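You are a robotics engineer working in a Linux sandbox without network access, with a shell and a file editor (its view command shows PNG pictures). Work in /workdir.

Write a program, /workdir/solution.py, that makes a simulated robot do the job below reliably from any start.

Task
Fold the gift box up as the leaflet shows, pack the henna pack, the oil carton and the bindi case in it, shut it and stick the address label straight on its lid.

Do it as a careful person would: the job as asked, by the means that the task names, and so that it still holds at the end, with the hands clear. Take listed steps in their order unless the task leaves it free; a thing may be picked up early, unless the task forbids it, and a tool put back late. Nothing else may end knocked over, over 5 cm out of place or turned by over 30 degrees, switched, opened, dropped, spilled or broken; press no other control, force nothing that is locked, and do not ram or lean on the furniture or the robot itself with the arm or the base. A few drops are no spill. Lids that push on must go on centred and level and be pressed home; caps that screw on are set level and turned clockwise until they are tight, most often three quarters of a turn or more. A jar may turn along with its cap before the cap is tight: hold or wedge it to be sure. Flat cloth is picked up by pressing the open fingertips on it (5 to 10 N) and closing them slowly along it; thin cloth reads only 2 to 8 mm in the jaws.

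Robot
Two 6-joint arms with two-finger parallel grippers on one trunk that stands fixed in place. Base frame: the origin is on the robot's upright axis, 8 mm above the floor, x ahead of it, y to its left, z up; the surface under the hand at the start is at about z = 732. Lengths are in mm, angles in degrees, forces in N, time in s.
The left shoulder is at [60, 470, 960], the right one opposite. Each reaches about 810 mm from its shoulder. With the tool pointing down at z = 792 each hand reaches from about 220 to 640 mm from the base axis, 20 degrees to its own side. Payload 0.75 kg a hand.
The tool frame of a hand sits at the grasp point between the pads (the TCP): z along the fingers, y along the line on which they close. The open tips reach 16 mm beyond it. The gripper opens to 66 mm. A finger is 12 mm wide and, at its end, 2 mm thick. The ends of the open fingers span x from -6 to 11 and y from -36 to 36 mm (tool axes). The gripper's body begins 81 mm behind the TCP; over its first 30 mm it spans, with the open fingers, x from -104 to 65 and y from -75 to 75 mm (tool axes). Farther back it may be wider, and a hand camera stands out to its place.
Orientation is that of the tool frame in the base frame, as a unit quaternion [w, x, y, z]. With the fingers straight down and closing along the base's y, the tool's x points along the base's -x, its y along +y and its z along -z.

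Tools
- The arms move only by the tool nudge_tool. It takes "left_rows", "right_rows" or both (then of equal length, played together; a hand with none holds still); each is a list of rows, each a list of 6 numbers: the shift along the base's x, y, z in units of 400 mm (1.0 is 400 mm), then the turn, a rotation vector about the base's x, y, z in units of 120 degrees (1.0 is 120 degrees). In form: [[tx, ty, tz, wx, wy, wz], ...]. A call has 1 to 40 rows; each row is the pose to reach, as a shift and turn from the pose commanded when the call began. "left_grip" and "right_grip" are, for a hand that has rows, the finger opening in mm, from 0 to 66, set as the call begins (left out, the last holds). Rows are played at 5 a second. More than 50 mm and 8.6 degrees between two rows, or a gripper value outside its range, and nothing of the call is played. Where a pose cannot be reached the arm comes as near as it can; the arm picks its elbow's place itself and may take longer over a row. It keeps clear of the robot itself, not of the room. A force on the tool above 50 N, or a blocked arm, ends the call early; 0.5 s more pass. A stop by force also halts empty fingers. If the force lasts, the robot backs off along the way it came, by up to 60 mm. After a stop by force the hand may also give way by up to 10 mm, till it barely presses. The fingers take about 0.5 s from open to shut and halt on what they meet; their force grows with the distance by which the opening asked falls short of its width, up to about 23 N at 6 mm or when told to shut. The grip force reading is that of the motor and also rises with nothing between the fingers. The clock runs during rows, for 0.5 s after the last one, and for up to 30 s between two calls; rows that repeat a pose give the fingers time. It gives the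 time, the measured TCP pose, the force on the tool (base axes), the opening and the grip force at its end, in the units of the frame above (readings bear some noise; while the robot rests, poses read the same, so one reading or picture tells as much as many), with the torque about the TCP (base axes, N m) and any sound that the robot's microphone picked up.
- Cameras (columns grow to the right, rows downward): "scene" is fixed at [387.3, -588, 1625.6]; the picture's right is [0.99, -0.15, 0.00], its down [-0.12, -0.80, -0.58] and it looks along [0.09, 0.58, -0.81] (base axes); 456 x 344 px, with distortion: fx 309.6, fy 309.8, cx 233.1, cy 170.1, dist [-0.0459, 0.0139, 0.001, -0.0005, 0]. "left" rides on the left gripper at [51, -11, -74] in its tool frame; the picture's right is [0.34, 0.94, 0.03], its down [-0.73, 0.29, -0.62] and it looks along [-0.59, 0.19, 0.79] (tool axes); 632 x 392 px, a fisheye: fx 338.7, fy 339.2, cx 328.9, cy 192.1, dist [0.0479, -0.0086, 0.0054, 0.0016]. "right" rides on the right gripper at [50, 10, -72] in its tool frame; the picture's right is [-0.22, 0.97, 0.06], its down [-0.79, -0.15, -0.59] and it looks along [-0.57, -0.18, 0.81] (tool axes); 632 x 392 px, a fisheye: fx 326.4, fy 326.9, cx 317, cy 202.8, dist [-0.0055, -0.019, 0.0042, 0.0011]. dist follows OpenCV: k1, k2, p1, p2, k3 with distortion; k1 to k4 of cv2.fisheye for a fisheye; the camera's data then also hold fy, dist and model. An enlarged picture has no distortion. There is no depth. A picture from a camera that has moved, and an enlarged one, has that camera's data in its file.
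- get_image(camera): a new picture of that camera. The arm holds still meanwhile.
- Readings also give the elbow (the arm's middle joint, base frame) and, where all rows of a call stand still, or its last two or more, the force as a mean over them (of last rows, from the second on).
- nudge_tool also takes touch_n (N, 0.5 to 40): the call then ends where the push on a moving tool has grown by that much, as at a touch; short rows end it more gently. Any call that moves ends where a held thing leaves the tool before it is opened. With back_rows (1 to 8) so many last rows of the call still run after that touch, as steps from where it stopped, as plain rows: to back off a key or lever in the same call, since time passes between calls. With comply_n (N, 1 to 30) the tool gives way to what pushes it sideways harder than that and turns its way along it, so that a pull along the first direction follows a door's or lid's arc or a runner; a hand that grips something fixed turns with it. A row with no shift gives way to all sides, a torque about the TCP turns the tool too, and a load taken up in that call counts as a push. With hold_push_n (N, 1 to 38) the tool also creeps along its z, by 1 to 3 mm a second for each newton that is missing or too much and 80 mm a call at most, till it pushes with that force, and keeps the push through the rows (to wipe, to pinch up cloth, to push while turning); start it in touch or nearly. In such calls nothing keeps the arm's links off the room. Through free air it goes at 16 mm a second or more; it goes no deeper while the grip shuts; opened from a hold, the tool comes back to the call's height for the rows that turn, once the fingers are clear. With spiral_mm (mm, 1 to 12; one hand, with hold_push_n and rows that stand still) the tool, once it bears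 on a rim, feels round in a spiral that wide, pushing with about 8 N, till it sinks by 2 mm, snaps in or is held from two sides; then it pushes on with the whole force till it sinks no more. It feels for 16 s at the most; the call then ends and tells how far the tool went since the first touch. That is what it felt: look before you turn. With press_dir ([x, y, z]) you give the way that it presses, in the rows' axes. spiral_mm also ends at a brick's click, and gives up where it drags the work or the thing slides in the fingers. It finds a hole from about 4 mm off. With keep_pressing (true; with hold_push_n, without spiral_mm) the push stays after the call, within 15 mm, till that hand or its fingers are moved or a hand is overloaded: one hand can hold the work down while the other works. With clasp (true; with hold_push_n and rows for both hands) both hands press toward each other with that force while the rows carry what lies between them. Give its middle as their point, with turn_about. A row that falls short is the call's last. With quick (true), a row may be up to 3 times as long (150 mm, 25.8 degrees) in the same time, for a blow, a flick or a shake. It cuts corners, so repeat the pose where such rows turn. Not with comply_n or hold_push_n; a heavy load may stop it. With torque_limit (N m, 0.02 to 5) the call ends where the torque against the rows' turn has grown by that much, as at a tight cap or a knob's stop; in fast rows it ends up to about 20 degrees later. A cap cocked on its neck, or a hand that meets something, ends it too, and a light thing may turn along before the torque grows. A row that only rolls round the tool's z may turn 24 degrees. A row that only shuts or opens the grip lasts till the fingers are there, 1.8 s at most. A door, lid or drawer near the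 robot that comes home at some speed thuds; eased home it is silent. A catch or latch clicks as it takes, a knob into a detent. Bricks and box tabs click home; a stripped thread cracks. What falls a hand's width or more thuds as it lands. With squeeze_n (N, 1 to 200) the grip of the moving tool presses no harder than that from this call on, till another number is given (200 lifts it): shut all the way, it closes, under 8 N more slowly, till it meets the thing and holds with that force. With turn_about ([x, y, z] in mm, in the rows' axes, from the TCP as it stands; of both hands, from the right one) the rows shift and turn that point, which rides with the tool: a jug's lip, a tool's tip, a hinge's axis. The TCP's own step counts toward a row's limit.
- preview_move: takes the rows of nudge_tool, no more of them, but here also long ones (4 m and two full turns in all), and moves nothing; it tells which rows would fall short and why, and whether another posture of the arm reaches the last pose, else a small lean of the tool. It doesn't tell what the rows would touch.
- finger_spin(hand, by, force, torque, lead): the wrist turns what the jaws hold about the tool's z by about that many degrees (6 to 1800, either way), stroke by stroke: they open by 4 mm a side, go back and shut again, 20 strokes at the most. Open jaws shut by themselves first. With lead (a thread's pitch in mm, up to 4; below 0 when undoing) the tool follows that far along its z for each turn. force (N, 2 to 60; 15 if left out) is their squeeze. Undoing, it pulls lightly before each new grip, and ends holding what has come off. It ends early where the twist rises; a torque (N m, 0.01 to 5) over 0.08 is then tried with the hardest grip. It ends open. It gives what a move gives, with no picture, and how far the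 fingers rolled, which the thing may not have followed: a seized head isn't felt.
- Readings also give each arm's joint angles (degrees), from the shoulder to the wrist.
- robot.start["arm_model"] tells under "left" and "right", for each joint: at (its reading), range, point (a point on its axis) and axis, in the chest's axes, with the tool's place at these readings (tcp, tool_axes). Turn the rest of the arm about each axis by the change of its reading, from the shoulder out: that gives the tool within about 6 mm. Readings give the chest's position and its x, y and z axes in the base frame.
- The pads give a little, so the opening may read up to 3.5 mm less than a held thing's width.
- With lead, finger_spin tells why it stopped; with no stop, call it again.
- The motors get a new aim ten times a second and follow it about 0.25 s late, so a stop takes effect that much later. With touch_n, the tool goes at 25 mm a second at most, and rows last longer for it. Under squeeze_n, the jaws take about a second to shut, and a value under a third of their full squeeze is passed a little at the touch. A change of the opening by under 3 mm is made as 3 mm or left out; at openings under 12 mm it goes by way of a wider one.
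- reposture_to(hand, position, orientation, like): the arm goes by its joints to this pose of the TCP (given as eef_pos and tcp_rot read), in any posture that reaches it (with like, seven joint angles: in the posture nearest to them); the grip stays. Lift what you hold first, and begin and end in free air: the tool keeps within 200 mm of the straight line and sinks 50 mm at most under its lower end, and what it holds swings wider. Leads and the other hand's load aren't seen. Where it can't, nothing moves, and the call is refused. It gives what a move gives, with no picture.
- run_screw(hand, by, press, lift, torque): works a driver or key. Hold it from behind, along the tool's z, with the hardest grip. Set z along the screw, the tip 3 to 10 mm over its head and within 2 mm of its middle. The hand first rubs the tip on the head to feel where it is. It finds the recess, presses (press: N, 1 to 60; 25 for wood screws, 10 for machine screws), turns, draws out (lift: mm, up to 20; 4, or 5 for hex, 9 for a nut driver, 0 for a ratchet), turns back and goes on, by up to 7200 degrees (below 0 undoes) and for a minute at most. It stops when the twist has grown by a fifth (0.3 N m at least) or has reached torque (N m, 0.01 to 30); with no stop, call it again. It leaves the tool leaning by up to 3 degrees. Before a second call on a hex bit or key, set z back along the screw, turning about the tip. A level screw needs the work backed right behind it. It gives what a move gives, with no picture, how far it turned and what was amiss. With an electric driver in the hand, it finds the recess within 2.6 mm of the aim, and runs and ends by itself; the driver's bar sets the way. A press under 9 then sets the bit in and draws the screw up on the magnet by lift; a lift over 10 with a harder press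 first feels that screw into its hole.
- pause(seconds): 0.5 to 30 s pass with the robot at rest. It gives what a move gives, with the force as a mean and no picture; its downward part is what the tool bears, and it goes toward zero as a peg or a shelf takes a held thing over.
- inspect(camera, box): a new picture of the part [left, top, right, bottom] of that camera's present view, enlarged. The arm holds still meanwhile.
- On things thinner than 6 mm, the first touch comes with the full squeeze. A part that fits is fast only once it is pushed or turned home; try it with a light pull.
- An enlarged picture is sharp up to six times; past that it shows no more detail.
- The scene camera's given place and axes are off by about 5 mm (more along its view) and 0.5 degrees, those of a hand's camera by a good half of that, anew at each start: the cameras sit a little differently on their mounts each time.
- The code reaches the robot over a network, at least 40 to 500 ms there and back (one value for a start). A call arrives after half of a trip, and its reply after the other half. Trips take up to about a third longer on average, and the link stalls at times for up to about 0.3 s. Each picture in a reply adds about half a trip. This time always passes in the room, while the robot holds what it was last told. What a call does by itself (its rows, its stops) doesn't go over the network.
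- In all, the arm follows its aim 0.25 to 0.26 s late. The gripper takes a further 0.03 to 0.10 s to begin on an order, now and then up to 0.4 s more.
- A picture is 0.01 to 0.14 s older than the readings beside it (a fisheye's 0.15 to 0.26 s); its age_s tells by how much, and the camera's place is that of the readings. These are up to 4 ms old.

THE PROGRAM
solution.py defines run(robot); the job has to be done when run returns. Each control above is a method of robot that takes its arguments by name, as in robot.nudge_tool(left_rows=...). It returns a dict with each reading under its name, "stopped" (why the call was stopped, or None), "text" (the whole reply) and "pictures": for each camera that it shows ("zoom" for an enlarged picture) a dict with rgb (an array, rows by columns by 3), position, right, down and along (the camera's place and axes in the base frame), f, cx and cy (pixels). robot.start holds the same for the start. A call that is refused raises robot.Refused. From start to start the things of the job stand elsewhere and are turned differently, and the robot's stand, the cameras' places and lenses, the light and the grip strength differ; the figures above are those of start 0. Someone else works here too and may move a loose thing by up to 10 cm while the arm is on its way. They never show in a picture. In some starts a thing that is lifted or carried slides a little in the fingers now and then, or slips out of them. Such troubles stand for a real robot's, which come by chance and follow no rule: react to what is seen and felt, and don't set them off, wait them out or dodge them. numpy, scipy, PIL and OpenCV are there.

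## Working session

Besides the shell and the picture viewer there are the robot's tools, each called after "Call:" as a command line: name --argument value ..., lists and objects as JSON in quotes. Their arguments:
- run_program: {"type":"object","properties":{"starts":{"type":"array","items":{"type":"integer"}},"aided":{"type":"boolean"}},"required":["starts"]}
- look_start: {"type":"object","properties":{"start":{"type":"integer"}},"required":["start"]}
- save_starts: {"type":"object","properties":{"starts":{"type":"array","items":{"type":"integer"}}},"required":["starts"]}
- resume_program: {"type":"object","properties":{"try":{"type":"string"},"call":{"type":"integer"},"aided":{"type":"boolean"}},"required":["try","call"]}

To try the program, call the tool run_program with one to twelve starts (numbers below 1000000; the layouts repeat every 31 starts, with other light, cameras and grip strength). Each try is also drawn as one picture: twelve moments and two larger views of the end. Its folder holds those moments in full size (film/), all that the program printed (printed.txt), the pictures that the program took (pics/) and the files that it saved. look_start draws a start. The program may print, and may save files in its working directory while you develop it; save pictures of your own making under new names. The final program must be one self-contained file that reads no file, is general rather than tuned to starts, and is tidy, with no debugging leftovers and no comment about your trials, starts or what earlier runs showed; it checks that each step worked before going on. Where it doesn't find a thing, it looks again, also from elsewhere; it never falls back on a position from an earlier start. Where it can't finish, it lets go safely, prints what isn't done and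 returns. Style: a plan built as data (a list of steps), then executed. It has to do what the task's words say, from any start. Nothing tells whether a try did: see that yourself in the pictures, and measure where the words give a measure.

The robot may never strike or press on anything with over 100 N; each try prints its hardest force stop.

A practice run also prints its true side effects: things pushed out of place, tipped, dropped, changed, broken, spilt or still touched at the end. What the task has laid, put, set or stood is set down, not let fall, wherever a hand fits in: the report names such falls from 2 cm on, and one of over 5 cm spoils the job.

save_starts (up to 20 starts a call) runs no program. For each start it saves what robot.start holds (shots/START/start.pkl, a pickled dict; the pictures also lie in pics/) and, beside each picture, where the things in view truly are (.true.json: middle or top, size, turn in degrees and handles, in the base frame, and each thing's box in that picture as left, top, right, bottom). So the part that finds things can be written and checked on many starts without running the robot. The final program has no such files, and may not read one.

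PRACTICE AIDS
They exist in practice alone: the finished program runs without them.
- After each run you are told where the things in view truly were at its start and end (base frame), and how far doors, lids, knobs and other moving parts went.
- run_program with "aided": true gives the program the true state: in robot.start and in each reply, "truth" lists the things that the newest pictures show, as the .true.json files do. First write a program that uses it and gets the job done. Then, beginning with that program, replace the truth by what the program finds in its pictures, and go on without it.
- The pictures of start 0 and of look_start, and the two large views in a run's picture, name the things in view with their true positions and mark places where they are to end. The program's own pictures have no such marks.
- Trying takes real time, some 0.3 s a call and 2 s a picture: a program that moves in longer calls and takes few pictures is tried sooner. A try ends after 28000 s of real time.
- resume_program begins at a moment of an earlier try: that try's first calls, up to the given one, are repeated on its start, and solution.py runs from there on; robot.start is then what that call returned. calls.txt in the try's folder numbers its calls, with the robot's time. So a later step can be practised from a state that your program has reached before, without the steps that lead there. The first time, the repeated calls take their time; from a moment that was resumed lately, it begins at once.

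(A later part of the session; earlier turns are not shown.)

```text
truly, at the start (base frame, mm): gift box middle [333.0, -7.0, 744.0], turned -83.0 degrees; henna pack middle [343.0, 313.0, 759.0], turned -70.0 degrees; gift box inside top [337.0, -6.0, 745.0], turned -83.0 degrees; oil carton middle [418.0, 336.0, 763.0], turned -152.0 degrees; bindi case middle [521.0, 361.0, 759.0], turned -138.0 degrees; address label middle [377.0, -329.0, 818.0], turned -110.0 degrees; gift box right outer wall middle [347.0, -121.0, 744.0], turned to -0.0 degrees (shut 90.0, open 0.0); gift box right back ear middle [422.0, -103.0, 744.0], turned to 0.0 degrees (shut 90.0, open 0.0); gift box back wall middle [410.0, 3.0, 744.0], turned to -0.0 degrees (shut 90.0, open 0.0); gift box right wall top middle [351.0, -150.0, 744.0], turned to -0.0 degrees (shut 90.0, open 0.0); gift box right front ear middle [271.0, -123.0, 744.0], turned to -0.0 degrees (shut 90.0, open 0.0); gift box front wall middle [256.0, -17.0, 744.0], turned to 0.0 degrees (shut 90.0, open 0.0); gift box right inner wall middle [355.0, -179.0, 744.0], turned to -0.0 degrees (shut 90.0, open 0.0); gift board middle [433.0, 339.0, 747.0], turned 103.0 degrees; gift box right lid wing middle [499.0, -82.0, 744.0], turned to 0.0 degrees (shut 90.0, open 0.0); gift box lid middle [486.0, 13.0, 744.0], turned to -0.0 degrees (shut 90.0, open 0.0)
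truly, at the end (base frame, mm): address label middle [383.0, -6.0, 796.0], turned -91.0 degrees; label feeder middle [418.0, -344.0, 780.0], turned -110.0 degrees; gift board middle [433.0, 339.0, 747.0], turned 103.0 degrees; gift box right wall top middle [380.0, -90.0, 797.0], turned to 87.8 degrees (shut 90.0, open 0.0); gift box left wall top middle [383.0, 80.0, 797.0], turned to 94.7 degrees (shut 90.0, open 0.0); gift box right outer wall middle [380.0, -93.0, 771.0], turned to 89.5 degrees (shut 90.0, open 0.0); gift box right front ear middle [351.0, -90.0, 769.0], turned to 89.4 degrees (shut 90.0, open 0.0); gift box right inner wall middle [380.0, -86.0, 772.0], turned to 91.4 degrees (shut 90.0, open 0.0); gift box right lid wing middle [381.0, -82.0, 776.0], turned to 88.8 degrees (shut 90.0, open 0.0); gift box left outer wall middle [383.0, 84.0, 771.0], turned to 89.5 degrees (shut 90.0, open 0.0); gift box left inner wall middle [383.0, 76.0, 771.0], turned to 84.5 degrees (shut 90.0, open 0.0); gift box lid middle [382.0, -5.0, 795.0], turned to 91.5 degrees (shut 90.0, open 0.0); gift box front wall middle [330.0, -4.0, 770.0], turned to 89.3 degrees (shut 90.0, open 0.0); gift box tuck flap middle [333.0, -4.0, 769.0], turned to 88.0 degrees (shut 90.0, open 0.0)
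truly, parts that move: gift box right outer wall turns from 90 (shut) to 0 (open) degrees: -0 at the start, -0.9 to 91.6 on the way, 89.5 at the end; gift box right back ear turns from 90 (shut) to 0 (open) degrees: 0 at the start, -6 to 151.4 on the way, 89.4 at the end; gift box back wall turns from 90 (shut) to 0 (open) degrees: -0 at the start, -0 to 109.8 on the way, 91.2 at the end; gift box right wall top turns from 90 (shut) to 0 (open) degrees: -0 at the start, -0.6 to 98.3 on the way, 87.8 at the end; gift box right front ear turns from 90 (shut) to 0 (open) degrees: -0 at the start, -4.5 to 158.7 on the way, 89.4 at the end; gift box front wall turns from 90 (shut) to 0 (open) degrees: 0 at the start, 0 to 136.8 on the way, 89.3 at the end; gift box right inner wall turns from 90 (shut) to 0 (open) degrees: -0 at the start, -0 to 110.6 on the way, 91.4 at the end; gift box right lid wing turns from 90 (shut) to 0 (open) degrees: 0 at the start, -19.7 to 144.8 on the way, 88.8 at the end
OK

start 58: the program ran to its end; ended at 1782 s after 783 calls; force stops 1, the hardest at 55 N; side effects: none; picture: runs/109_start58/film.png
truly, at the start (base frame, mm): gift box middle [228.0, -45.0, 740.0], turned -94.0 degrees; henna pack middle [382.0, 217.0, 755.0], turned 88.0 degrees; gift box inside top [232.0, -46.0, 741.0], turned -94.0 degrees; oil carton middle [445.0, 244.0, 757.0], turned 173.0 degrees; bindi case middle [539.0, 259.0, 754.0], turned 95.0 degrees; address label middle [233.0, -447.0, 814.0], turned -121.0 degrees; gift board middle [460.0, 229.0, 742.0], turned 105.0 degrees; gift box left lid wing middle [389.0, 40.0, 740.0], turned to 0.0 degrees (shut 90.0, open 0.0); gift box left inner wall middle [239.0, 128.0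, 740.0], turned to -0.0 degrees (shut 90.0, open 0.0); gift box right back ear middle [298.0, -157.0, 740.0], turned to 0.0 degrees (shut 90.0, open 0.0); gift box left back ear middle [311.0, 57.0, 740.0], turned to 0.0 degrees (shut 90.0, open 0.0); gift box right lid wing middle [377.0, -151.0, 740.0], turned to 0.0 degrees (shut 90.0, open 0.0); gift box left wall top middle [237.0, 99.0, 740.0], turned to -0.0 degrees (shut 90.0, open 0.0); gift box back wall middle [306.0, -50.0, 740.0], turned to -0.0 degrees (shut 90.0, open 0.0); gift box right outer wall middle [221.0, -160.0, 740.0], turned to -0.0 degrees (shut 90.0, open 0.0); gift box lid middle [382.0, -55.0, 740.0], turned to -0.0 degrees (shut 90.0, open 0.0)
truly, at the end (base frame, mm): gift box middle [381.0, -4.0, 740.0], turned -93.0 degrees; gift box inside top [385.0, -4.0, 741.0], turned -93.0 degrees; address label middle [235.0, -447.0, 814.0], turned -122.0 degrees; gift box lid middle [381.0, -4.0, 791.0], turned to 91.3 degrees (shut 90.0, open 0.0); gift box right wall top middle [376.0, -89.0, 793.0], turned to 89.6 degrees (shut 90.0, open 0.0); gift box left wall top middle [386.0, 81.0, 794.0], turned to 80.5 degrees (shut 90.0, open 0.0); gift box tuck flap middle [332.0, -1.0, 765.0], turned to 88.2 degrees (shut 90.0, open 0.0); gift box front wall middle [329.0, -1.0, 766.0], turned to 89.2 degrees (shut 90.0, open 0.0); gift box back wall middle [432.0, -6.0, 767.0], turned to 91.2 degrees (shut 90.0, open 0.0); gift box right lid wing middle [377.0, -81.0, 772.0], turned to 89.2 degrees (shut 90.0, open 0.0); gift box left lid wing middle [386.0, 74.0, 772.0], turned to 88.8 degrees (shut 90.0, open 0.0); gift box left inner wall middle [385.0, 78.0, 768.0], turned to 98.6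 degrees (shut 90.0, open 0.0); gift box right inner wall middle [377.0, -85.0, 767.0], turned to 89.7 degrees (shut 90.0, open 0.0); gift box left outer wall middle [386.0, 85.0, 767.0], turned to 89.5 degrees (shut 90.0, open 0.0); gift box right outer wall middle [376.0, -92.0, 767.0], turned to 89.5 degrees (shut 90.0, open 0.0); gift board middle [462.0, 231.0, 742.0], turned 104.0 degrees
truly, parts that move: gift box left lid wing turns from 90 (shut) to 0 (open) degrees: 0 at the start, -20.2 to 147 on the way, 88.8 at the end; gift box left inner wall turns from 90 (shut) to 0 (open) degrees: -0 at the start, -0.1 to 109.3 on the way, 98.6 at the end; gift box right back ear turns from 90 (shut) to 0 (open) degrees: 0 at the start, -1.1 to 150.2 on the way, 89.4 at the end; gift box left back ear turns from 90 (shut) to 0 (open) degrees: 0 at the start, -6 to 148.4 on the way, 89.5 at the end; gift box right lid wing turns from 90 (shut) to 0 (open) degrees: 0 at the start, -0.8 to 149.7 on the way, 89.2 at the end; gift box left wall top turns from 90 (shut) to 0 (open) degrees: -0 at the start, -0.5 to 98.8 on the way, 80.5 at the end; gift box back wall turns from 90 (shut) to 0 (open) degrees: -0 at the start, -0 to 109.8 on the way, 91.2 at the end; gift box right outer wall turns from 90 (shut) to 0 (open) degrees: -0 at the start, -0 to 91.5 on the way, 89.5 at the end
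Trouble at 'peel the label off its feeder': a hand ran into something.
Trouble at 'peel the label off its feeder': a pose was out of reach.
FAILED 27 its check failed

start 59: the program ran to its end; ended at 1472 s after 685 calls; force stops 0; side effects: none; picture: runs/109_start59/film.png
truly, at the start (base frame, mm): gift box middle [379.0, -63.0, 735.0], turned -45.0 degrees; henna pack middle [534.0, 266.0, 751.0], turned 18.0 degrees; gift box inside top [382.0, -60.0, 737.0], turned -45.0 degrees; oil carton middle [508.0, 361.0, 753.0], turned -66.0 degrees; bindi case middle [540.0, 429.0, 750.0], turned -88.0 degrees; address label middle [424.0, -343.0, 809.0], turned -92.0 degrees; gift box right front ear middle [400.0, -193.0, 735.0], turned to -0.0 degrees (shut 90.0, open 0.0); gift box right outer wall middle [460.0, -144.0, 735.0], turned to -0.0 degrees (shut 90.0, open 0.0); gift box front wall middle [324.0, -117.0, 735.0], turned to 0.0 degrees (shut 90.0, open 0.0); gift box right wall top middle [481.0, -166.0, 735.0], turned to -0.0 degrees (shut 90.0, open 0.0); gift box right inner wall middle [501.0, -186.0, 735.0], turned to -0.0 degrees (shut 90.0, open 0.0); gift box right back ear middle [509.0, -85.0, 735.0], turned to 0.0 degrees (shut 90.0, open 0.0); gift box back wall middle [435.0, -8.0, 735.0], turned to -0.0 degrees (shut 90.0, open 0.0); gift box left lid wing middle [422.0, 115.0, 735.0], turned to 0.0 degrees (shut 90.0, open 0.0); gift box left back ear middle [358.0, 67.0, 735.0], turned to 0.0 degrees (shut 90.0, open 0.0); gift box left front ear middle [249.0, -40.0, 735.0], turned to -0.0 degrees (shut 90.0, open 0.0)
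truly, at the end (base frame, mm): gift box middle [394.0, 26.0, 735.0], turned -87.0 degrees; address label middle [395.0, 25.0, 788.0], turned -87.0 degrees; label feeder middle [468.0, -344.0, 771.0], turned -92.0 degrees; gift board middle [526.0, 349.0, 738.0], turned 178.0 degrees; gift box left wall top middle [389.0, 111.0, 788.0], turned to 94.4 degrees (shut 90.0, open 0.0); gift box left outer wall middle [389.0, 114.0, 762.0], turned to 89.5 degrees (shut 90.0, open 0.0); gift box left lid wing middle [390.0, 103.0, 767.0], turned to 88.8 degrees (shut 90.0, open 0.0); gift box left inner wall middle [390.0, 107.0, 762.0], turned to 84.8 degrees (shut 90.0, open 0.0); gift box right wall top middle [398.0, -59.0, 788.0], turned to 94.6 degrees (shut 90.0, open 0.0); gift box right outer wall middle [398.0, -63.0, 762.0], turned to 89.5 degrees (shut 90.0, open 0.0); gift box right inner wall middle [398.0, -55.0, 762.0], turned to 84.7 degrees (shut 90.0, open 0.0); gift box right lid wing middle [398.0, -51.0, 767.0], turned to 88.8 degrees (shut 90.0, open 0.0); gift box lid middle [394.0, 26.0, 786.0], turned to 91.5 degrees (shut 90.0, open 0.0); gift box front wall middle [342.0, 23.0, 762.0], turned to 89.3 degrees (shut 90.0, open 0.0); gift box tuck flap middle [345.0, 23.0, 761.0], turned to 88.0 degrees (shut 90.0, open 0.0)
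truly, parts that move: gift box right front ear turns from 90 (shut) to 0 (open) degrees: -0 at the start, -4.4 to 163.6 on the way, 89.5 at the end; gift box right outer wall turns from 90 (shut) to 0 (open) degrees: -0 at the start, -0.2 to 92.2 on the way, 89.5 at the end; gift box front wall turns from 90 (shut) to 0 (open) degrees: 0 at the start, 0 to 136.7 on the way, 89.3 at the end; gift box right wall top turns from 90 (shut) to 0 (open) degrees: -0 at the start, -0.5 to 98.2 on the way, 94.6 at the end; gift box right inner wall turns from 90 (shut) to 0 (open) degrees: -0 at the start, -0 to 110.6 on the way, 84.7 at the end; gift box right back ear turns from 90 (shut) to 0 (open) degrees: 0 at the start, -6.1 to 149 on the way, 89.4 at the end; gift box back wall turns from 90 (shut) to 0 (open) degrees: -0 at the start, -0 to 109.9 on the way, 91.2 at the end; gift box left lid wing turns from 90 (shut) to 0 (open) degrees: 0 at the start, -0.2 to 146.8 on the way, 88.8 at the end
OK

start 60: the program ran to its end; ended at 1596 s after 719 calls; force stops 0; side effects: none; picture: runs/109_start60/film.png
truly, at the start (base frame, mm): gift box middle [298.0, 33.0, 742.0], turned -35.0 degrees; henna pack middle [384.0, 481.0, 757.0], turned 138.0 degrees; gift box inside top [300.0, 37.0, 743.0], turned -35.0 degrees; oil carton middle [340.0, 431.0, 759.0], turned 17.0 degrees; bindi case middle [290.0, 383.0, 756.0], turned -24.0 degrees; address label middle [407.0, -298.0, 815.0], turned -51.0 degrees; gift board middle [325.0, 431.0, 744.0], turned -50.0 degrees; gift box front wall middle [253.0, -30.0, 742.0], turned to 0.0 degrees (shut 90.0, open 0.0); gift box right front ear middle [341.0, -91.0, 742.0], turned to -0.0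 degrees (shut 90.0, open 0.0); gift box right outer wall middle [392.0, -33.0, 742.0], turned to -0.0 degrees (shut 90.0, open 0.0); gift box right wall top middle [416.0, -51.0, 742.0], turned to -0.0 degrees (shut 90.0, open 0.0); gift box back wall middle [343.0, 97.0, 742.0], turned to -0.0 degrees (shut 90.0, open 0.0); gift box left front ear middle [166.0, 33.0, 742.0], turned to -0.0 degrees (shut 90.0, open 0.0); gift box right back ear middle [430.0, 34.0, 742.0], turned to 0.0 degrees (shut 90.0, open 0.0); gift box left outer wall middle [204.0, 100.0, 742.0], turned to -0.0 degrees (shut 90.0, open 0.0); gift box right inner wall middle [440.0, -67.0, 742.0], turned to -0.0 degrees (shut 90.0, open 0.0)
truly, at the end (base frame, mm): gift box middle [392.0, -6.0, 742.0], turned -87.0 degrees; gift box inside top [396.0, -6.0, 743.0], turned -87.0 degrees; address label middle [394.0, -8.0, 794.0], turned -88.0 degrees; gift board middle [325.0, 431.0, 744.0], turned -50.0 degrees; label feeder middle [441.0, -270.0, 778.0], turned -51.0 degrees; gift box right wall top middle [396.0, -91.0, 795.0], turned to 87.9 degrees (shut 90.0, open 0.0); gift box left wall top middle [388.0, 79.0, 795.0], turned to 82.9 degrees (shut 90.0, open 0.0); gift box right outer wall middle [396.0, -95.0, 768.0], turned to 89.5 degrees (shut 90.0, open 0.0); gift box left outer wall middle [388.0, 82.0, 768.0], turned to 89.5 degrees (shut 90.0, open 0.0); gift box right inner wall middle [396.0, -88.0, 769.0], turned to 91.3 degrees (shut 90.0, open 0.0); gift box right lid wing middle [396.0, -84.0, 773.0], turned to 88.9 degrees (shut 90.0, open 0.0); gift box left inner wall middle [389.0, 75.0, 770.0], turned to 96.3 degrees (shut 90.0, open 0.0); gift box left lid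 wing middle [389.0, 71.0, 773.0], turned to 88.8 degrees (shut 90.0, open 0.0); gift box lid middle [393.0, -6.0, 792.0], turned to 91.5 degrees (shut 90.0, open 0.0)
truly, parts that move: gift box front wall turns from 90 (shut) to 0 (open) degrees: 0 at the start, 0 to 136.6 on the way, 89.3 at the end; gift box right front ear turns from 90 (shut) to 0 (open) degrees: -0 at the start, -4.1 to 159.7 on the way, 89.4 at the end; gift box right outer wall turns from 90 (shut) to 0 (open) degrees: -0 at the start, -0 to 90.8 on the way, 89.5 at the end; gift box right wall top turns from 90 (shut) to 0 (open) degrees: -0 at the start, -0.4 to 98.6 on the way, 87.9 at the end; gift box back wall turns from 90 (shut) to 0 (open) degrees: -0 at the start, -0 to 109.4 on the way, 91.1 at the end; gift box left front ear turns from 90 (shut) to 0 (open) degrees: -0 at the start, -4.1 to 158.2 on the way, 89.5 at the end; gift box right back ear turns from 90 (shut) to 0 (open) degrees: 0 at the start, -5.9 to 148.4 on the way, 89.4 at the end; gift box left outer wall turns from 90 (shut) to 0 (open) degrees: -0 at the start, -0 to 90.5 on the way, 89.5 at the end
OK

start 61: the program ran to its end; ended at 1551 s after 674 calls; force stops 0; side effects: none; picture: runs/109_start61/film.png
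truly, at the start (base frame, mm): gift box middle [366.0, -70.0, 751.0], turned -100.0 degrees; henna pack middle [472.0, 287.0, 766.0], turned 14.0 degrees; gift box inside top [370.0, -71.0, 752.0], turned -100.0 degrees; oil carton middle [442.0, 353.0, 768.0], turned -123.0 degrees; bindi case middle [399.0, 449.0, 766.0], turned -83.0 degrees; address label middle [446.0, -357.0, 824.0], turned -70.0 degrees; gift box front wall middle [290.0, -57.0, 751.0], turned to 0.0 degrees (shut 90.0, open 0.0); gift box right outer wall middle [347.0, -183.0, 751.0], turned to -0.0 degrees (shut 90.0, open 0.0); gift box right front ear middle [273.0, -163.0, 751.0], turned to -0.0 degrees (shut 90.0, open 0.0); gift box back wall middle [443.0, -83.0, 751.0], turned to -0.0 degrees (shut 90.0, open 0.0); gift box right wall top middle [342.0, -213.0, 751.0], turned to -0.0 degrees (shut 90.0, open 0.0); gift box right back ear middle [424.0, -189.0, 751.0], turned to 0.0 degrees (shut 90.0, open 0.0); gift box right inner wall middle [337.0, -241.0, 751.0], turned to -0.0 degrees (shut 90.0, open 0.0); gift box left front ear middle [309.0, 49.0, 751.0], turned to -0.0 degrees (shut 90.0, open 0.0); gift box left outer wall middle [386.0, 43.0, 751.0], turned to -0.0 degrees (shut 90.0, open 0.0); gift box left back ear middle [460.0, 23.0, 751.0], turned to 0.0 degrees (shut 90.0, open 0.0)
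truly, at the end (base frame, mm): address label middle [390.0, 5.0, 803.0], turned -94.0 degrees; label feeder middle [487.0, -342.0, 787.0], turned -70.0 degrees; gift board middle [434.0, 364.0, 753.0], turned -164.0 degrees; gift box left wall top middle [394.0, 88.0, 803.0], turned to 94.8 degrees (shut 90.0, open 0.0); gift box right wall top middle [386.0, -82.0, 803.0], turned to 94.8 degrees (shut 90.0, open 0.0); gift box left outer wall middle [395.0, 92.0, 777.0], turned to 89.5 degrees (shut 90.0, open 0.0); gift box left inner wall middle [394.0, 85.0, 777.0], turned to 84.4 degrees (shut 90.0, open 0.0); gift box left lid wing middle [395.0, 81.0, 782.0], turned to 88.8 degrees (shut 90.0, open 0.0); gift box right outer wall middle [386.0, -85.0, 777.0], turned to 89.5 degrees (shut 90.0, open 0.0); gift box right inner wall middle [386.0, -78.0, 777.0], turned to 84.4 degrees (shut 90.0, open 0.0); gift box right lid wing middle [387.0, -74.0, 782.0], turned to 88.8 degrees (shut 90.0, open 0.0); gift box lid middle [391.0, 3.0, 801.0], turned to 91.5 degrees (shut 90.0, open 0.0); gift box front wall middle [339.0, 6.0, 777.0], turned to 89.3 degrees (shut 90.0, open 0.0); gift box tuck flap middle [342.0, 6.0, 776.0], turned to 88.0 degrees (shut 90.0, open 0.0)
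truly, parts that move: gift box front wall turns from 90 (shut) to 0 (open) degrees: 0 at the start, 0 to 134.8 on the way, 89.3 at the end; gift box right outer wall turns from 90 (shut) to 0 (open) degrees: -0 at the start, -0.1 to 91.9 on the way, 89.5 at the end; gift box right front ear turns from 90 (shut) to 0 (open) degrees: -0 at the start, -1.1 to 156.9 on the way, 89.4 at the end; gift box back wall turns from 90 (shut) to 0 (open) degrees: -0 at the start, -0 to 106.4 on the way, 91.2 at the end; gift box right wall top turns from 90 (shut) to 0 (open) degrees: -0 at the start, -0 to 98 on the way, 94.8 at the end; gift box right back ear turns from 90 (shut) to 0 (open) degrees: 0 at the start, -1.2 to 155.2 on the way, 89.4 at the end; gift box right inner wall turns from 90 (shut) to 0 (open) degrees: -0 at the start, -0 to 114.5 on the way, 84.4 at the end; gift box left front ear turns from 90 (shut) to 0 (open) degrees: -0 at the start, -1.2 to 163.1 on the way, 89.4 at the end
OK

start 29: the program ran to its end; ended at 1706 s after 713 calls; force stops 0; side effects: none; picture: runs/109_start29/film.png
truly, at the start (base frame, mm): gift box middle [298.0, 33.0, 742.0], turned -35.0 degrees; henna pack middle [384.0, 481.0, 757.0], turned 138.0 degrees; gift box inside top [300.0, 37.0, 743.0], turned -35.0 degrees; oil carton middle [340.0, 431.0, 759.0], turned 17.0 degrees; bindi case middle [290.0, 383.0, 756.0], turned -24.0 degrees; address label middle [407.0, -298.0, 815.0], turned -51.0 degrees; gift box front wall middle [253.0, -30.0, 742.0], turned to 0.0 degrees (shut 90.0, open 0.0); gift box back wall middle [343.0, 97.0, 742.0], turned to -0.0 degrees (shut 90.0, open 0.0); gift box left outer wall middle [204.0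, 100.0, 742.0], turned to -0.0 degrees (shut 90.0, open 0.0); gift box right outer wall middle [392.0, -33.0, 742.0], turned to -0.0 degrees (shut 90.0, open 0.0); gift box left front ear middle [166.0, 33.0, 742.0], turned to -0.0 degrees (shut 90.0, open 0.0); gift box right front ear middle [341.0, -91.0, 742.0], turned to -0.0 degrees (shut 90.0, open 0.0); gift box left back ear middle [255.0, 158.0, 742.0], turned to 0.0 degrees (shut 90.0, open 0.0); gift box left wall top middle [180.0, 117.0, 742.0], turned to -0.0 degrees (shut 90.0, open 0.0); gift box right back ear middle [430.0, 34.0, 742.0], turned to 0.0 degrees (shut 90.0, open 0.0); gift box right wall top middle [416.0, -51.0, 742.0], turned to -0.0 degrees (shut 90.0, open 0.0)
truly, at the end (base frame, mm): gift box middle [390.0, -4.0, 742.0], turned -89.0 degrees; address label middle [391.0, -5.0, 794.0], turned -90.0 degrees; gift board middle [325.0, 431.0, 744.0], turned -50.0 degrees; label feeder middle [441.0, -270.0, 778.0], turned -51.0 degrees; gift box left wall top middle [388.0, 81.0, 795.0], turned to 85.8 degrees (shut 90.0, open 0.0); gift box right wall top middle [391.0, -89.0, 795.0], turned to 91.4 degrees (shut 90.0, open 0.0); gift box left outer wall middle [388.0, 85.0, 768.0], turned to 89.5 degrees (shut 90.0, open 0.0); gift box right outer wall middle [391.0, -92.0, 768.0], turned to 89.5 degrees (shut 90.0, open 0.0); gift box left inner wall middle [388.0, 77.0, 769.0], turned to 93.4 degrees (shut 90.0, open 0.0); gift box left lid wing middle [389.0, 73.0, 773.0], turned to 88.9 degrees (shut 90.0, open 0.0); gift box right inner wall middle [391.0, -85.0, 769.0], turned to 87.9 degrees (shut 90.0, open 0.0); gift box right lid wing middle [391.0, -81.0, 773.0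], turned to 88.8 degrees (shut 90.0, open 0.0); gift box lid middle [390.0, -4.0, 792.0], turned to 91.5 degrees (shut 90.0, open 0.0)
truly, parts that move: gift box front wall turns from 90 (shut) to 0 (open) degrees: 0 at the start, 0 to 136.8 on the way, 89.3 at the end; gift box back wall turns from 90 (shut) to 0 (open) degrees: -0 at the start, -0 to 108.4 on the way, 91.1 at the end; gift box left outer wall turns from 90 (shut) to 0 (open) degrees: -0 at the start, -0 to 90.5 on the way, 89.5 at the end; gift box right outer wall turns from 90 (shut) to 0 (open) degrees: -0 at the start, -0.6 to 92 on the way, 89.5 at the end; gift box left front ear turns from 90 (shut) to 0 (open) degrees: -0 at the start, -4.5 to 155 on the way, 89.4 at the end; gift box right front ear turns from 90 (shut) to 0 (open) degrees: -0 at the start, -4.5 to 160.6 on the way, 89.4 at the end; gift box left back ear turns from 90 (shut) to 0 (open) degrees: 0 at the start, -1.2 to 154.1 on the way, 89.4 at the end; gift box left wall top turns from 90 (shut) to 0 (open) degrees: -0 at the start, -0 to 99 on the way, 85.8 at the end
OK
```

```bash
cd /workdir
./S 109 "^(CHECK|FAILED|.*Failed:)" 100; ./V 109_start55 27 27 260; ./V 109_start58 27 27 230; ./V 109_start52 27 27 130 | head -12
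```

```text
== 109_start29 s29 call 710 t 1699 cpu 75
CHECK FAILED make room to fold
CHECK FAILED make room to fold
== 109_start51 s29 call 730 t 1919 cpu 78
CHECK FAILED make room to fold
CHECK FAILED make room to fold
== 109_start52 s29 call 689 t 1740 cpu 73
== 109_start53 s29 call 685 t 1439 cpu 71
== 109_start54 s29 call 692 t 1502 cpu 72
== 109_start55 s27 call 642 t 1418 cpu 69
<run_path>.Failed: a pose was out of reach
FAILED 27 Traceback (most recent call last):
<run_path>.Failed: a pose was out of reach
<run_path>.Failed: a pose was out of reach
== 109_start56 s29 call 708 t 1511 cpu 74
CHECK FAILED make room to fold
== 109_start57 s29 call 695 t 1464 cpu 71
CHECK FAILED make room to fold
== 109_start58 s27 call 691 t 1601 cpu 77
CHECK FAILED make room to fold
CHECK FAILED raise the front wall
<run_path>.Failed: a hand ran into something
CHECK FAILED peel the label off its feeder
<run_path>.Failed: a pose was out of reach
CHECK FAILED peel the label off its feeder
CHECK FAILED peel the label off its feeder
FAILED 27 Traceback (most recent call last):
<run_path>.Failed: its check failed
== 109_start59 s29 call 682 t 1466 cpu 71
CHECK FAILED make room to fold
== 109_start60 s29 call 716 t 1590 cpu 77
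CHECK FAILED make room to fold
CHECK FAILED make room to fold
== 109_start61 s29 call 671 t 1544 cpu 70
04:11
#### 27 peel the label off its feeder
#643 L [-61 376 263] e[-0.5 -0.5 0.5] F[4 -1 1] w66 | Lw=89 Rbe=89 
#644 R [-55 -384 263] e[-0.2 0.5 0.3] F[4 2 1] w66 |  
  match address label [1.] [78.14 55.48  0.2 ]
  found address label err [ 1.1 -0.9 -1.2] 0.1 [0.1 0.5 0.2]
#651 R [-144 -379 139] e[0.6 0.9 0.7] F[2 3 0] w66 |  
#656 R [-170 -433 119] e[-0.5 1.1 -1.2] F[-4 2 -1] w0 |  
#657 R [-127 -424 59] e[-45 -8.5 2.2] F[1 1 2] w0 |  ['right hand out of reach, approached as far as the arm can: row 12 (row']
TROUBLE Traceback (most recent call last):
<run_path>.Failed: a pose was out of reach
#658 L [-62 376 267] e[-2 0.9 -0.8] F[1 -1 -2] w66 |  
#659 L [-62 376 268] e[-0.8 0.6 0.6] F[-0 0 -2] w66 |  
#660 L [-62 376 309] e[-1.8 1.3 0.4] F[2 2 -1] w66 |  
#661 R [-172 -433 64] e[-0.5 -0.1 -2.9] F[0 1 2] w0 |  ['right hand out of reach, approached as far as the arm can: row 1 (row ']
FAILED 27 Traceback (most recent call last):
<run_path>.Failed: a pose was out of reach
During handling of the above exception, another exception occurred:
Traceback (most recent call last):
<run_path>.Failed: a pose was out of reach
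  snap 1 failed box[386, 5, 737] y0 t0 F=89? B=91? lid=91? flap=88? Lfe=89 Lbe=89? Lo=90 Lt=92 Li=87? Lw=89? Rfe=89? Rbe=89 Ro=90 Rt=95 Ri=84 Rw=90
END box[386, 5, 737] y0 t0 F=89? B=91? lid=91? flap=88? Lfe=89 Lbe=89? Lo=90 Lt=92 Li=87? Lw=89? Rfe=89? Rbe=89 Ro=90 Rt=95 Ri=84 Rw=90
#### 27 peel the label off its feeder
#692 L [-67 375 260] e[-1.5 -0.7 1.4] F[4 -1 2] w66 | B=91 Lbe=90 Rbe=89 
#693 R [-34 -384 260] e[1.5 1.4 2.7] F[4 2 1] w66 |  
  match address label [0.9] [78.57 56.83  0.2 ]
  found address label err [ 1.7 -0.6 -4.7] 0.1 [0.6 1.8 0.2]
#700 R [-121 -451 134] e[1.5 0.9 2.5] F[2 2 0] w66 |  
#705 R [-130 -392 116] e[-0.7 -0.7 0.8] F[-3 -2 -0] w0 |  
#706 R [-91 -413 56] e[-30.2 16.5 3.1] F[-0 2 4] w0 |  ['stops so far: 1, the hardest at 55 N', 'stopped in row 24 (right hand): the force on the tool passed its limit']
TROUBLE Traceback (most recent call last):
<run_path>.Failed: a hand ran into something
#707 L [-69 375 265] e[-0 -0.1 -0.4] F[1 -0 -3] w66 |  
#708 L [-69 375 266] e[-0.3 -0.1 0.8] F[1 -1 -3] w66 |  
#709 L [-69 375 307] e[-0.2 -0.1 2.2] F[0 -0 -2] w66 |  
#710 R [-121 -396 62] e[1 -0.7 0 ] F[-1 1 -4] w0 |  
#711 R [-120 -397 63] e[-6.4 3 1.6] F[-10 5 4] w17 |  
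#712 R [-111 -400 103] e[0.5 -0.9 0.3] F[-0 1 -3] w20 |  
#713 R [-0 -0 151] e[0.2 -1 -0.9] F[-1 -6 0] w20 |  
#714 R [-0 -0 110] e[0.4 -0.2 1.1] F[0 1 2] w20 |  
#715 L [45 105 140] e[0.7 0.7 1 ] F[-6 4 1] w66 |  
#717 L [90 85 150] e[0.3 0.5 1.7] F[-7 5 0] w66 |  
#719 L [-15 175 125] e[0 -0.8 0.5] F[5 -2 -1] w66 |  
  in hand [0.2  0.22] [14.24 -1.44  0.14] [-0.   -1.58 -0.52]
CHECK FAILED peel the label off its feeder
#720 L [-67 375 260] e[-0.1 -1.1 0.8] F[4 -2 1] w66 |  
#721 R [-34 -384 260] e[1.9 0.1 0.3] F[4 2 1] w20 |  
#722 R [-34 -384 260] e[1.6 0.2 0.3] F[4 1 2] w20 |  
#723 R [-115 -348 290] e[1.3 -0.7 -0.8] F[-3 -3 -2] w66 |  
#725 R [14 -342 290] e[2 -0.4 -1.7] F[-4 -2 -2] w66 |  
#727 R [-109 -445 200] e[0.7 0.2 0.4] F[4 -0 0] w66 |  
#728 R [-109 -445 189] e[-0.3 -0.4 -2.4] F[1 2 2] w66 |  
#730 R [-117 -373 162] e[1 -1 -0.4] F[-3 -3 1] w66 |  
#731 R [-117 -373 158] e[1.5 -0.6 0.1] F[0 0 2] w66 |  
  match address label [0.99] [79.46 56.62  0.2 ]
  found address label err [ 0.7 -0.3 -3.7] 0.3 [1.5 1.6 0.2]
#733 R [-119 -451 135] e[1.5 -0.4 0.3] F[3 2 -0] w66 |  
#738 R [-130 -445 73] e[-0.1 -1.3 21.9] F[1 1 2] w66 |  ['right hand out of reach, approached as far as the arm can: row 5 (row ', 'stops so far: 1, the hardest at 55 N']
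TROUBLE Traceback (most recent call last):
<run_path>.Failed: a pose was out of reach
#739 L [-68 374 264] e[-0.9 0.2 1 ] F[1 1 -2] w66 |  
#740 L [-68 374 265] e[-0.8 0.2 0.6] F[1 -0 -2] w66 |  
#741 L [-68 374 306] e[-1.1 1 1.7] F[0 0 -2] w66 |  
#742 R [-130 -446 98] e[1.8 -1.3 23.6] F[-1 0 -3] w66 |  
#743 R [-130 -446 99] e[1.9 -1.4 23.8] F[-2 1 -3] w66 |  
#744 R [-133 -444 139] e[2 -1.3 23.5] F[1 -1 -2] w66 |  
#745 R [-0 -0 159] e[1.6 -2 23.6] F[-2 -7 0] w66 |  
#746 R [-0 -0 110] e[1.6 0.4 25.6] F[0 1 2] w66 |  
#747 L [45 105 140] e[0.6 0.7 0.1] F[-6 3 -1] w66 |  
#749 L [90 85 150] e[0.3 0.6 0.6] F[-8 4 -1] w66 |  
#751 L [-15 175 125] e[1.2 0 1.3] F[4 -2 -2] w66 |  
  in hand [0.32 0.09] [  8.22 -12.92  -0.07] [  0.   -26.5   39.73]
CHECK FAILED peel the label off its feeder
#752 L [-67 375 260] e[-0.4 0.5 1 ] F[5 -2 1] w66 |  
#753 R [-34 -384 260] e[2.5 -0.3 24.6] F[4 2 0] w66 |  
#754 R [-34 -384 260] e[2 -0.8 24.6] F[4 2 2] w66 |  
#755 R [-115 -348 290] e[2.6 -1.1 21.7] F[-3 -2 -3] w66 |  
#757 R [14 -342 290] e[2.7 -0.5 21.3] F[-5 -1 -2] w66 |  
#759 R [-109 -445 200] e[3.2 -0.9 22 ] F[4 -0 0] w66 |  
#760 R [-109 -445 189] e[1.5 -1.2 20.9] F[0 0 2] w66 |  
#762 R [-117 -373 162] e[2.1 -1.7 22.7] F[-4 -3 -0] w66 |  
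#763 R [-117 -373 158] e[2.3 -2.3 23 ] F[0 0 2] w66 |  
  match address label [0.91] [78.81 56.8   0.2 ]
  found address label err [ 0.9 -0.4 -4.2] 0.3 [0.8 1.8 0.2]
#765 R [-119 -451 134] e[2.5 -1.1 24.8] F[3 1 1] w66 |  
#770 R [-129 -445 72] e[-0.5 -3.2 22.9] F[1 1 2] w66 |  
#771 R [-112 -455 82] e[-0.4 -2.2 22 ] F[-3 1 -1] w66 |  
#772 R [-121 -450 81] e[2.3 -2.2 25.5] F[5 -0 -0] w44 |  
#773 R [-131 -444 81] e[0.9 -3.4 25.6] F[3 -0 -1] w22 |  
#774 R [-141 -439 80] e[1.3 -2.6 26 ] F[3 -0 1] w0 |  
#775 R [-109 -457 171] e[2.1 -1.8 24.5] F[-1 1 -4] w0 |  
#776 R [-0 -0 161] e[1.6 -0.6 24.5] F[-1 -7 -0] w0 |  
#777 R [-0 -0 110] e[1.1 -1.1 25.2] F[1 1 1] w0 |  
#778 L [45 105 140] e[-1.7 1.3 -1.4] F[-6 4 1] w66 |  
#780 L [90 85 150] e[-0.6 1 0.1] F[-3 3 1] w66 |  
#782 L [-15 175 125] e[-0.2 -0.3 0.8] F[4 -3 -2] w66 |  
  in hand [0.27 0.1 ] [  1.08 -25.67  -0.04] [-0.   16.13 47.26]
CHECK FAILED peel the label off its feeder
FAILED 27 Traceback (most recent call last):
<run_path>.Failed: its check failed
  snap 1 failed box[381, -4, 740] y-3 t0 F=89 B=91 lid=91 flap=88 Lfe=89? Lbe=90? Lo=90? Lt=80 Li=99 Lw=89 Rfe=90? Rbe=89? Ro=90? Rt=90 Ri=90 Rw=89
END box[381, -4, 740] y-3 t0 F=89 B=91 lid=91 flap=88 Lfe=89? Lbe=90? Lo=90? Lt=80 Li=99 Lw=89 Rfe=90? Rbe=89? Ro=90? Rt=90 Ri=90 Rw=89
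#### 27 peel the label off its feeder
#625 L [-48 383 266] e[-0.2 -0.1 1.2] F[4 -2 2] w66 | B=91 Lfe=89 Lbe=89 Rw=89 
#626 R [-59 -377 266] e[0 0.5 0.6] F[5 1 1] w66 |  
  match address label [0.99] [77.98 55.17  0.2 ]
  found address label err [-1.7 -0.4 -0.8] -0.2 [-0.   0.2  0.2]
#633 R [-132 -464 122] e[0 -0.3 1.1] F[3 -0 -0] w66 |  
#638 R [-161 -516 120] e[-2 0.1 -2.2] F[-3 2 0] w0 |  
#639 R [-117 -510 60] e[4.9 -3.7 2.3] F[-14 -5 7] w0 |  
#640 R [-127 -512 120] e[-0.3 0.2 0.7] F[1 1 -2] w0 |  
  match address label [0.97] [77.91 55.1   0.2 ]
  found address label err [-2.6  0.9  0.1] -0.1 [-0.1  0.1  0.2]
#647 R [-105 -463 120] e[-1.7 1 -2.6] F[0 1 2] w66 |  
```

```bash
cd /workdir && python3 - <<'E'
import pickle
for d,cs in (('109_start55',(657,)),('109_start58',(738,))):
    for r in pickle.load(open(f'runs/{d}/rec.pkl','rb')):
        if r['call'] in cs: print([l for l in r['o']['text'].split('\n') if 'reach' in l or 'command' in l], r['o']['stopped'])
E
./S 109 "  match (henna|oil|bindi)|  in hand|  label|crease the lid's right|Lw [0-9]+/|Rw [0-9]+/" 200 | python3 -c "
import sys,re
for l in sys.stdin:
    if l.startswith('=='): print('\n'+l.split()[1][4:],end=' ')
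    elif 'match' in l: m=re.match(r'\s*match (\w)\D+? \[([^\]]*)\]',l); print(m[1]+'%.2f'%max(map(float,m[2].split())),end=' ')
    elif 'seen' in l: print(' '.join(re.findall(r'[LR]w \d+/\d+',l)).replace('w ',''),end='; ')
    elif '  label' in l: print(l.strip()[:44],end='')
"
```

```text
["right hand out of reach, approached as far as the arm can: row 12 (row 12: the arm would meet the robot's body; short by 5.0 mm and 0.0 degrees)"] None
["right hand out of reach, approached as far as the arm can: row 5 (row 5: the arm would meet the robot's body; short by 12.0 mm and 0.0 degrees)"] None

start29 ; ; ; ; ; ; ; ; ; ; ; ; ; h1.00 ; o1.00 ; b0.87 ; ; L76/75 R72/73; L87/89; R85/88; label [1. 1.] [ 0.74 -1.66 53.83] -0.7715792
start51 ; ; ; ; ; ; ; ; ; ; ; ; ; h0.60 h0.79 ; o0.72 o0.86 ; b0.86 ; ; L75/74 R73/74; L95/91; R85/86; label [1. 1.] [ 3.57  1.69 54.02] -1.1304855
start52 ; ; ; ; ; ; ; ; ; ; ; ; ; h0.77 h0.96 ; o0.94 ; b0.85 b0.96 ; ; L74/74 R73/74; L86/85; R87/87; label [1. 1.] [-0.3  -0.9  54.61] -0.4153809
start53 ; ; ; ; ; ; ; ; ; ; ; ; ; h0.80 h0.85 ; o1.00 o0.50 o0.65 ; b0.96 ; ; L75/74 R72/73; L85/85; R84/85; label [1. 1.] [-0.72 -2.13 54.23] -0.4704795
start54 ; ; ; ; ; ; ; ; ; ; ; ; ; ; h0.66 h0.82 ; o0.76 o0.94 ; b0.85 b0.98 ; ; L75/74 R72/74; L84/84; R81/86; R81/86; label [1. 1.] [ 0.55 -2.87 54.9 ] -0.6035272
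start55 ; ; ; ; ; ; ; ; ; ; ; ; ; ; h0.95 ; o0.74 o0.98 ; b0.77 b0.90 ; ; L74/74 R73/74; L85/86; R91/90; 
start56 ; ; ; ; ; ; ; ; ; ; ; ; ; h0.97 ; o1.00 o0.79 o0.75 ; b0.84 b0.99 ; ; L76/74 R70/74; L85/89; L85/89 R83/87; L85/89; label [1. 1.] [ 0.83  0.65 52.94] -0.6903471
start57 ; ; ; ; ; ; ; ; ; ; ; ; ; h0.99 ; o0.83 o0.99 ; b0.77 b0.76 ; ; L75/75 R72/73; L84/86; R82/86; label [1. 1.] [ 1.36 -0.05 54.63] -0.2703372
start58 ; ; ; ; ; ; ; ; ; ; ; ; ; ; h0.95 ; o0.97 ; b0.99 ; ; L74/74 R74/74; L88/87; R90/89; 
start59 ; ; ; ; ; ; ; ; ; ; ; ; h0.87 ; o-0.07 o0.69 ; b0.62 b0.89 ; ; L75/74 R74/74; L85/86; R88/86; label [1. 1.] [ 2.01 -0.27 54.68] 0.33817170
start60 ; ; ; ; ; ; ; ; ; ; ; ; ; h0.93 ; o0.84 o0.88 ; b0.80 b0.79 ; ; L75/74 R75/72; L87/87; R88/89; label [1. 1.] [ 1.78 -1.73 53.44] -0.6826800
start61 ; ; ; ; ; ; ; ; ; ; ; ; ; h0.99 ; o0.99 ; b0.60 b0.94 ; ; L74/74 R70/74; L87/89; R79/83; label [1. 1.] [-0.41  0.98 54.94] -0.9247247
```

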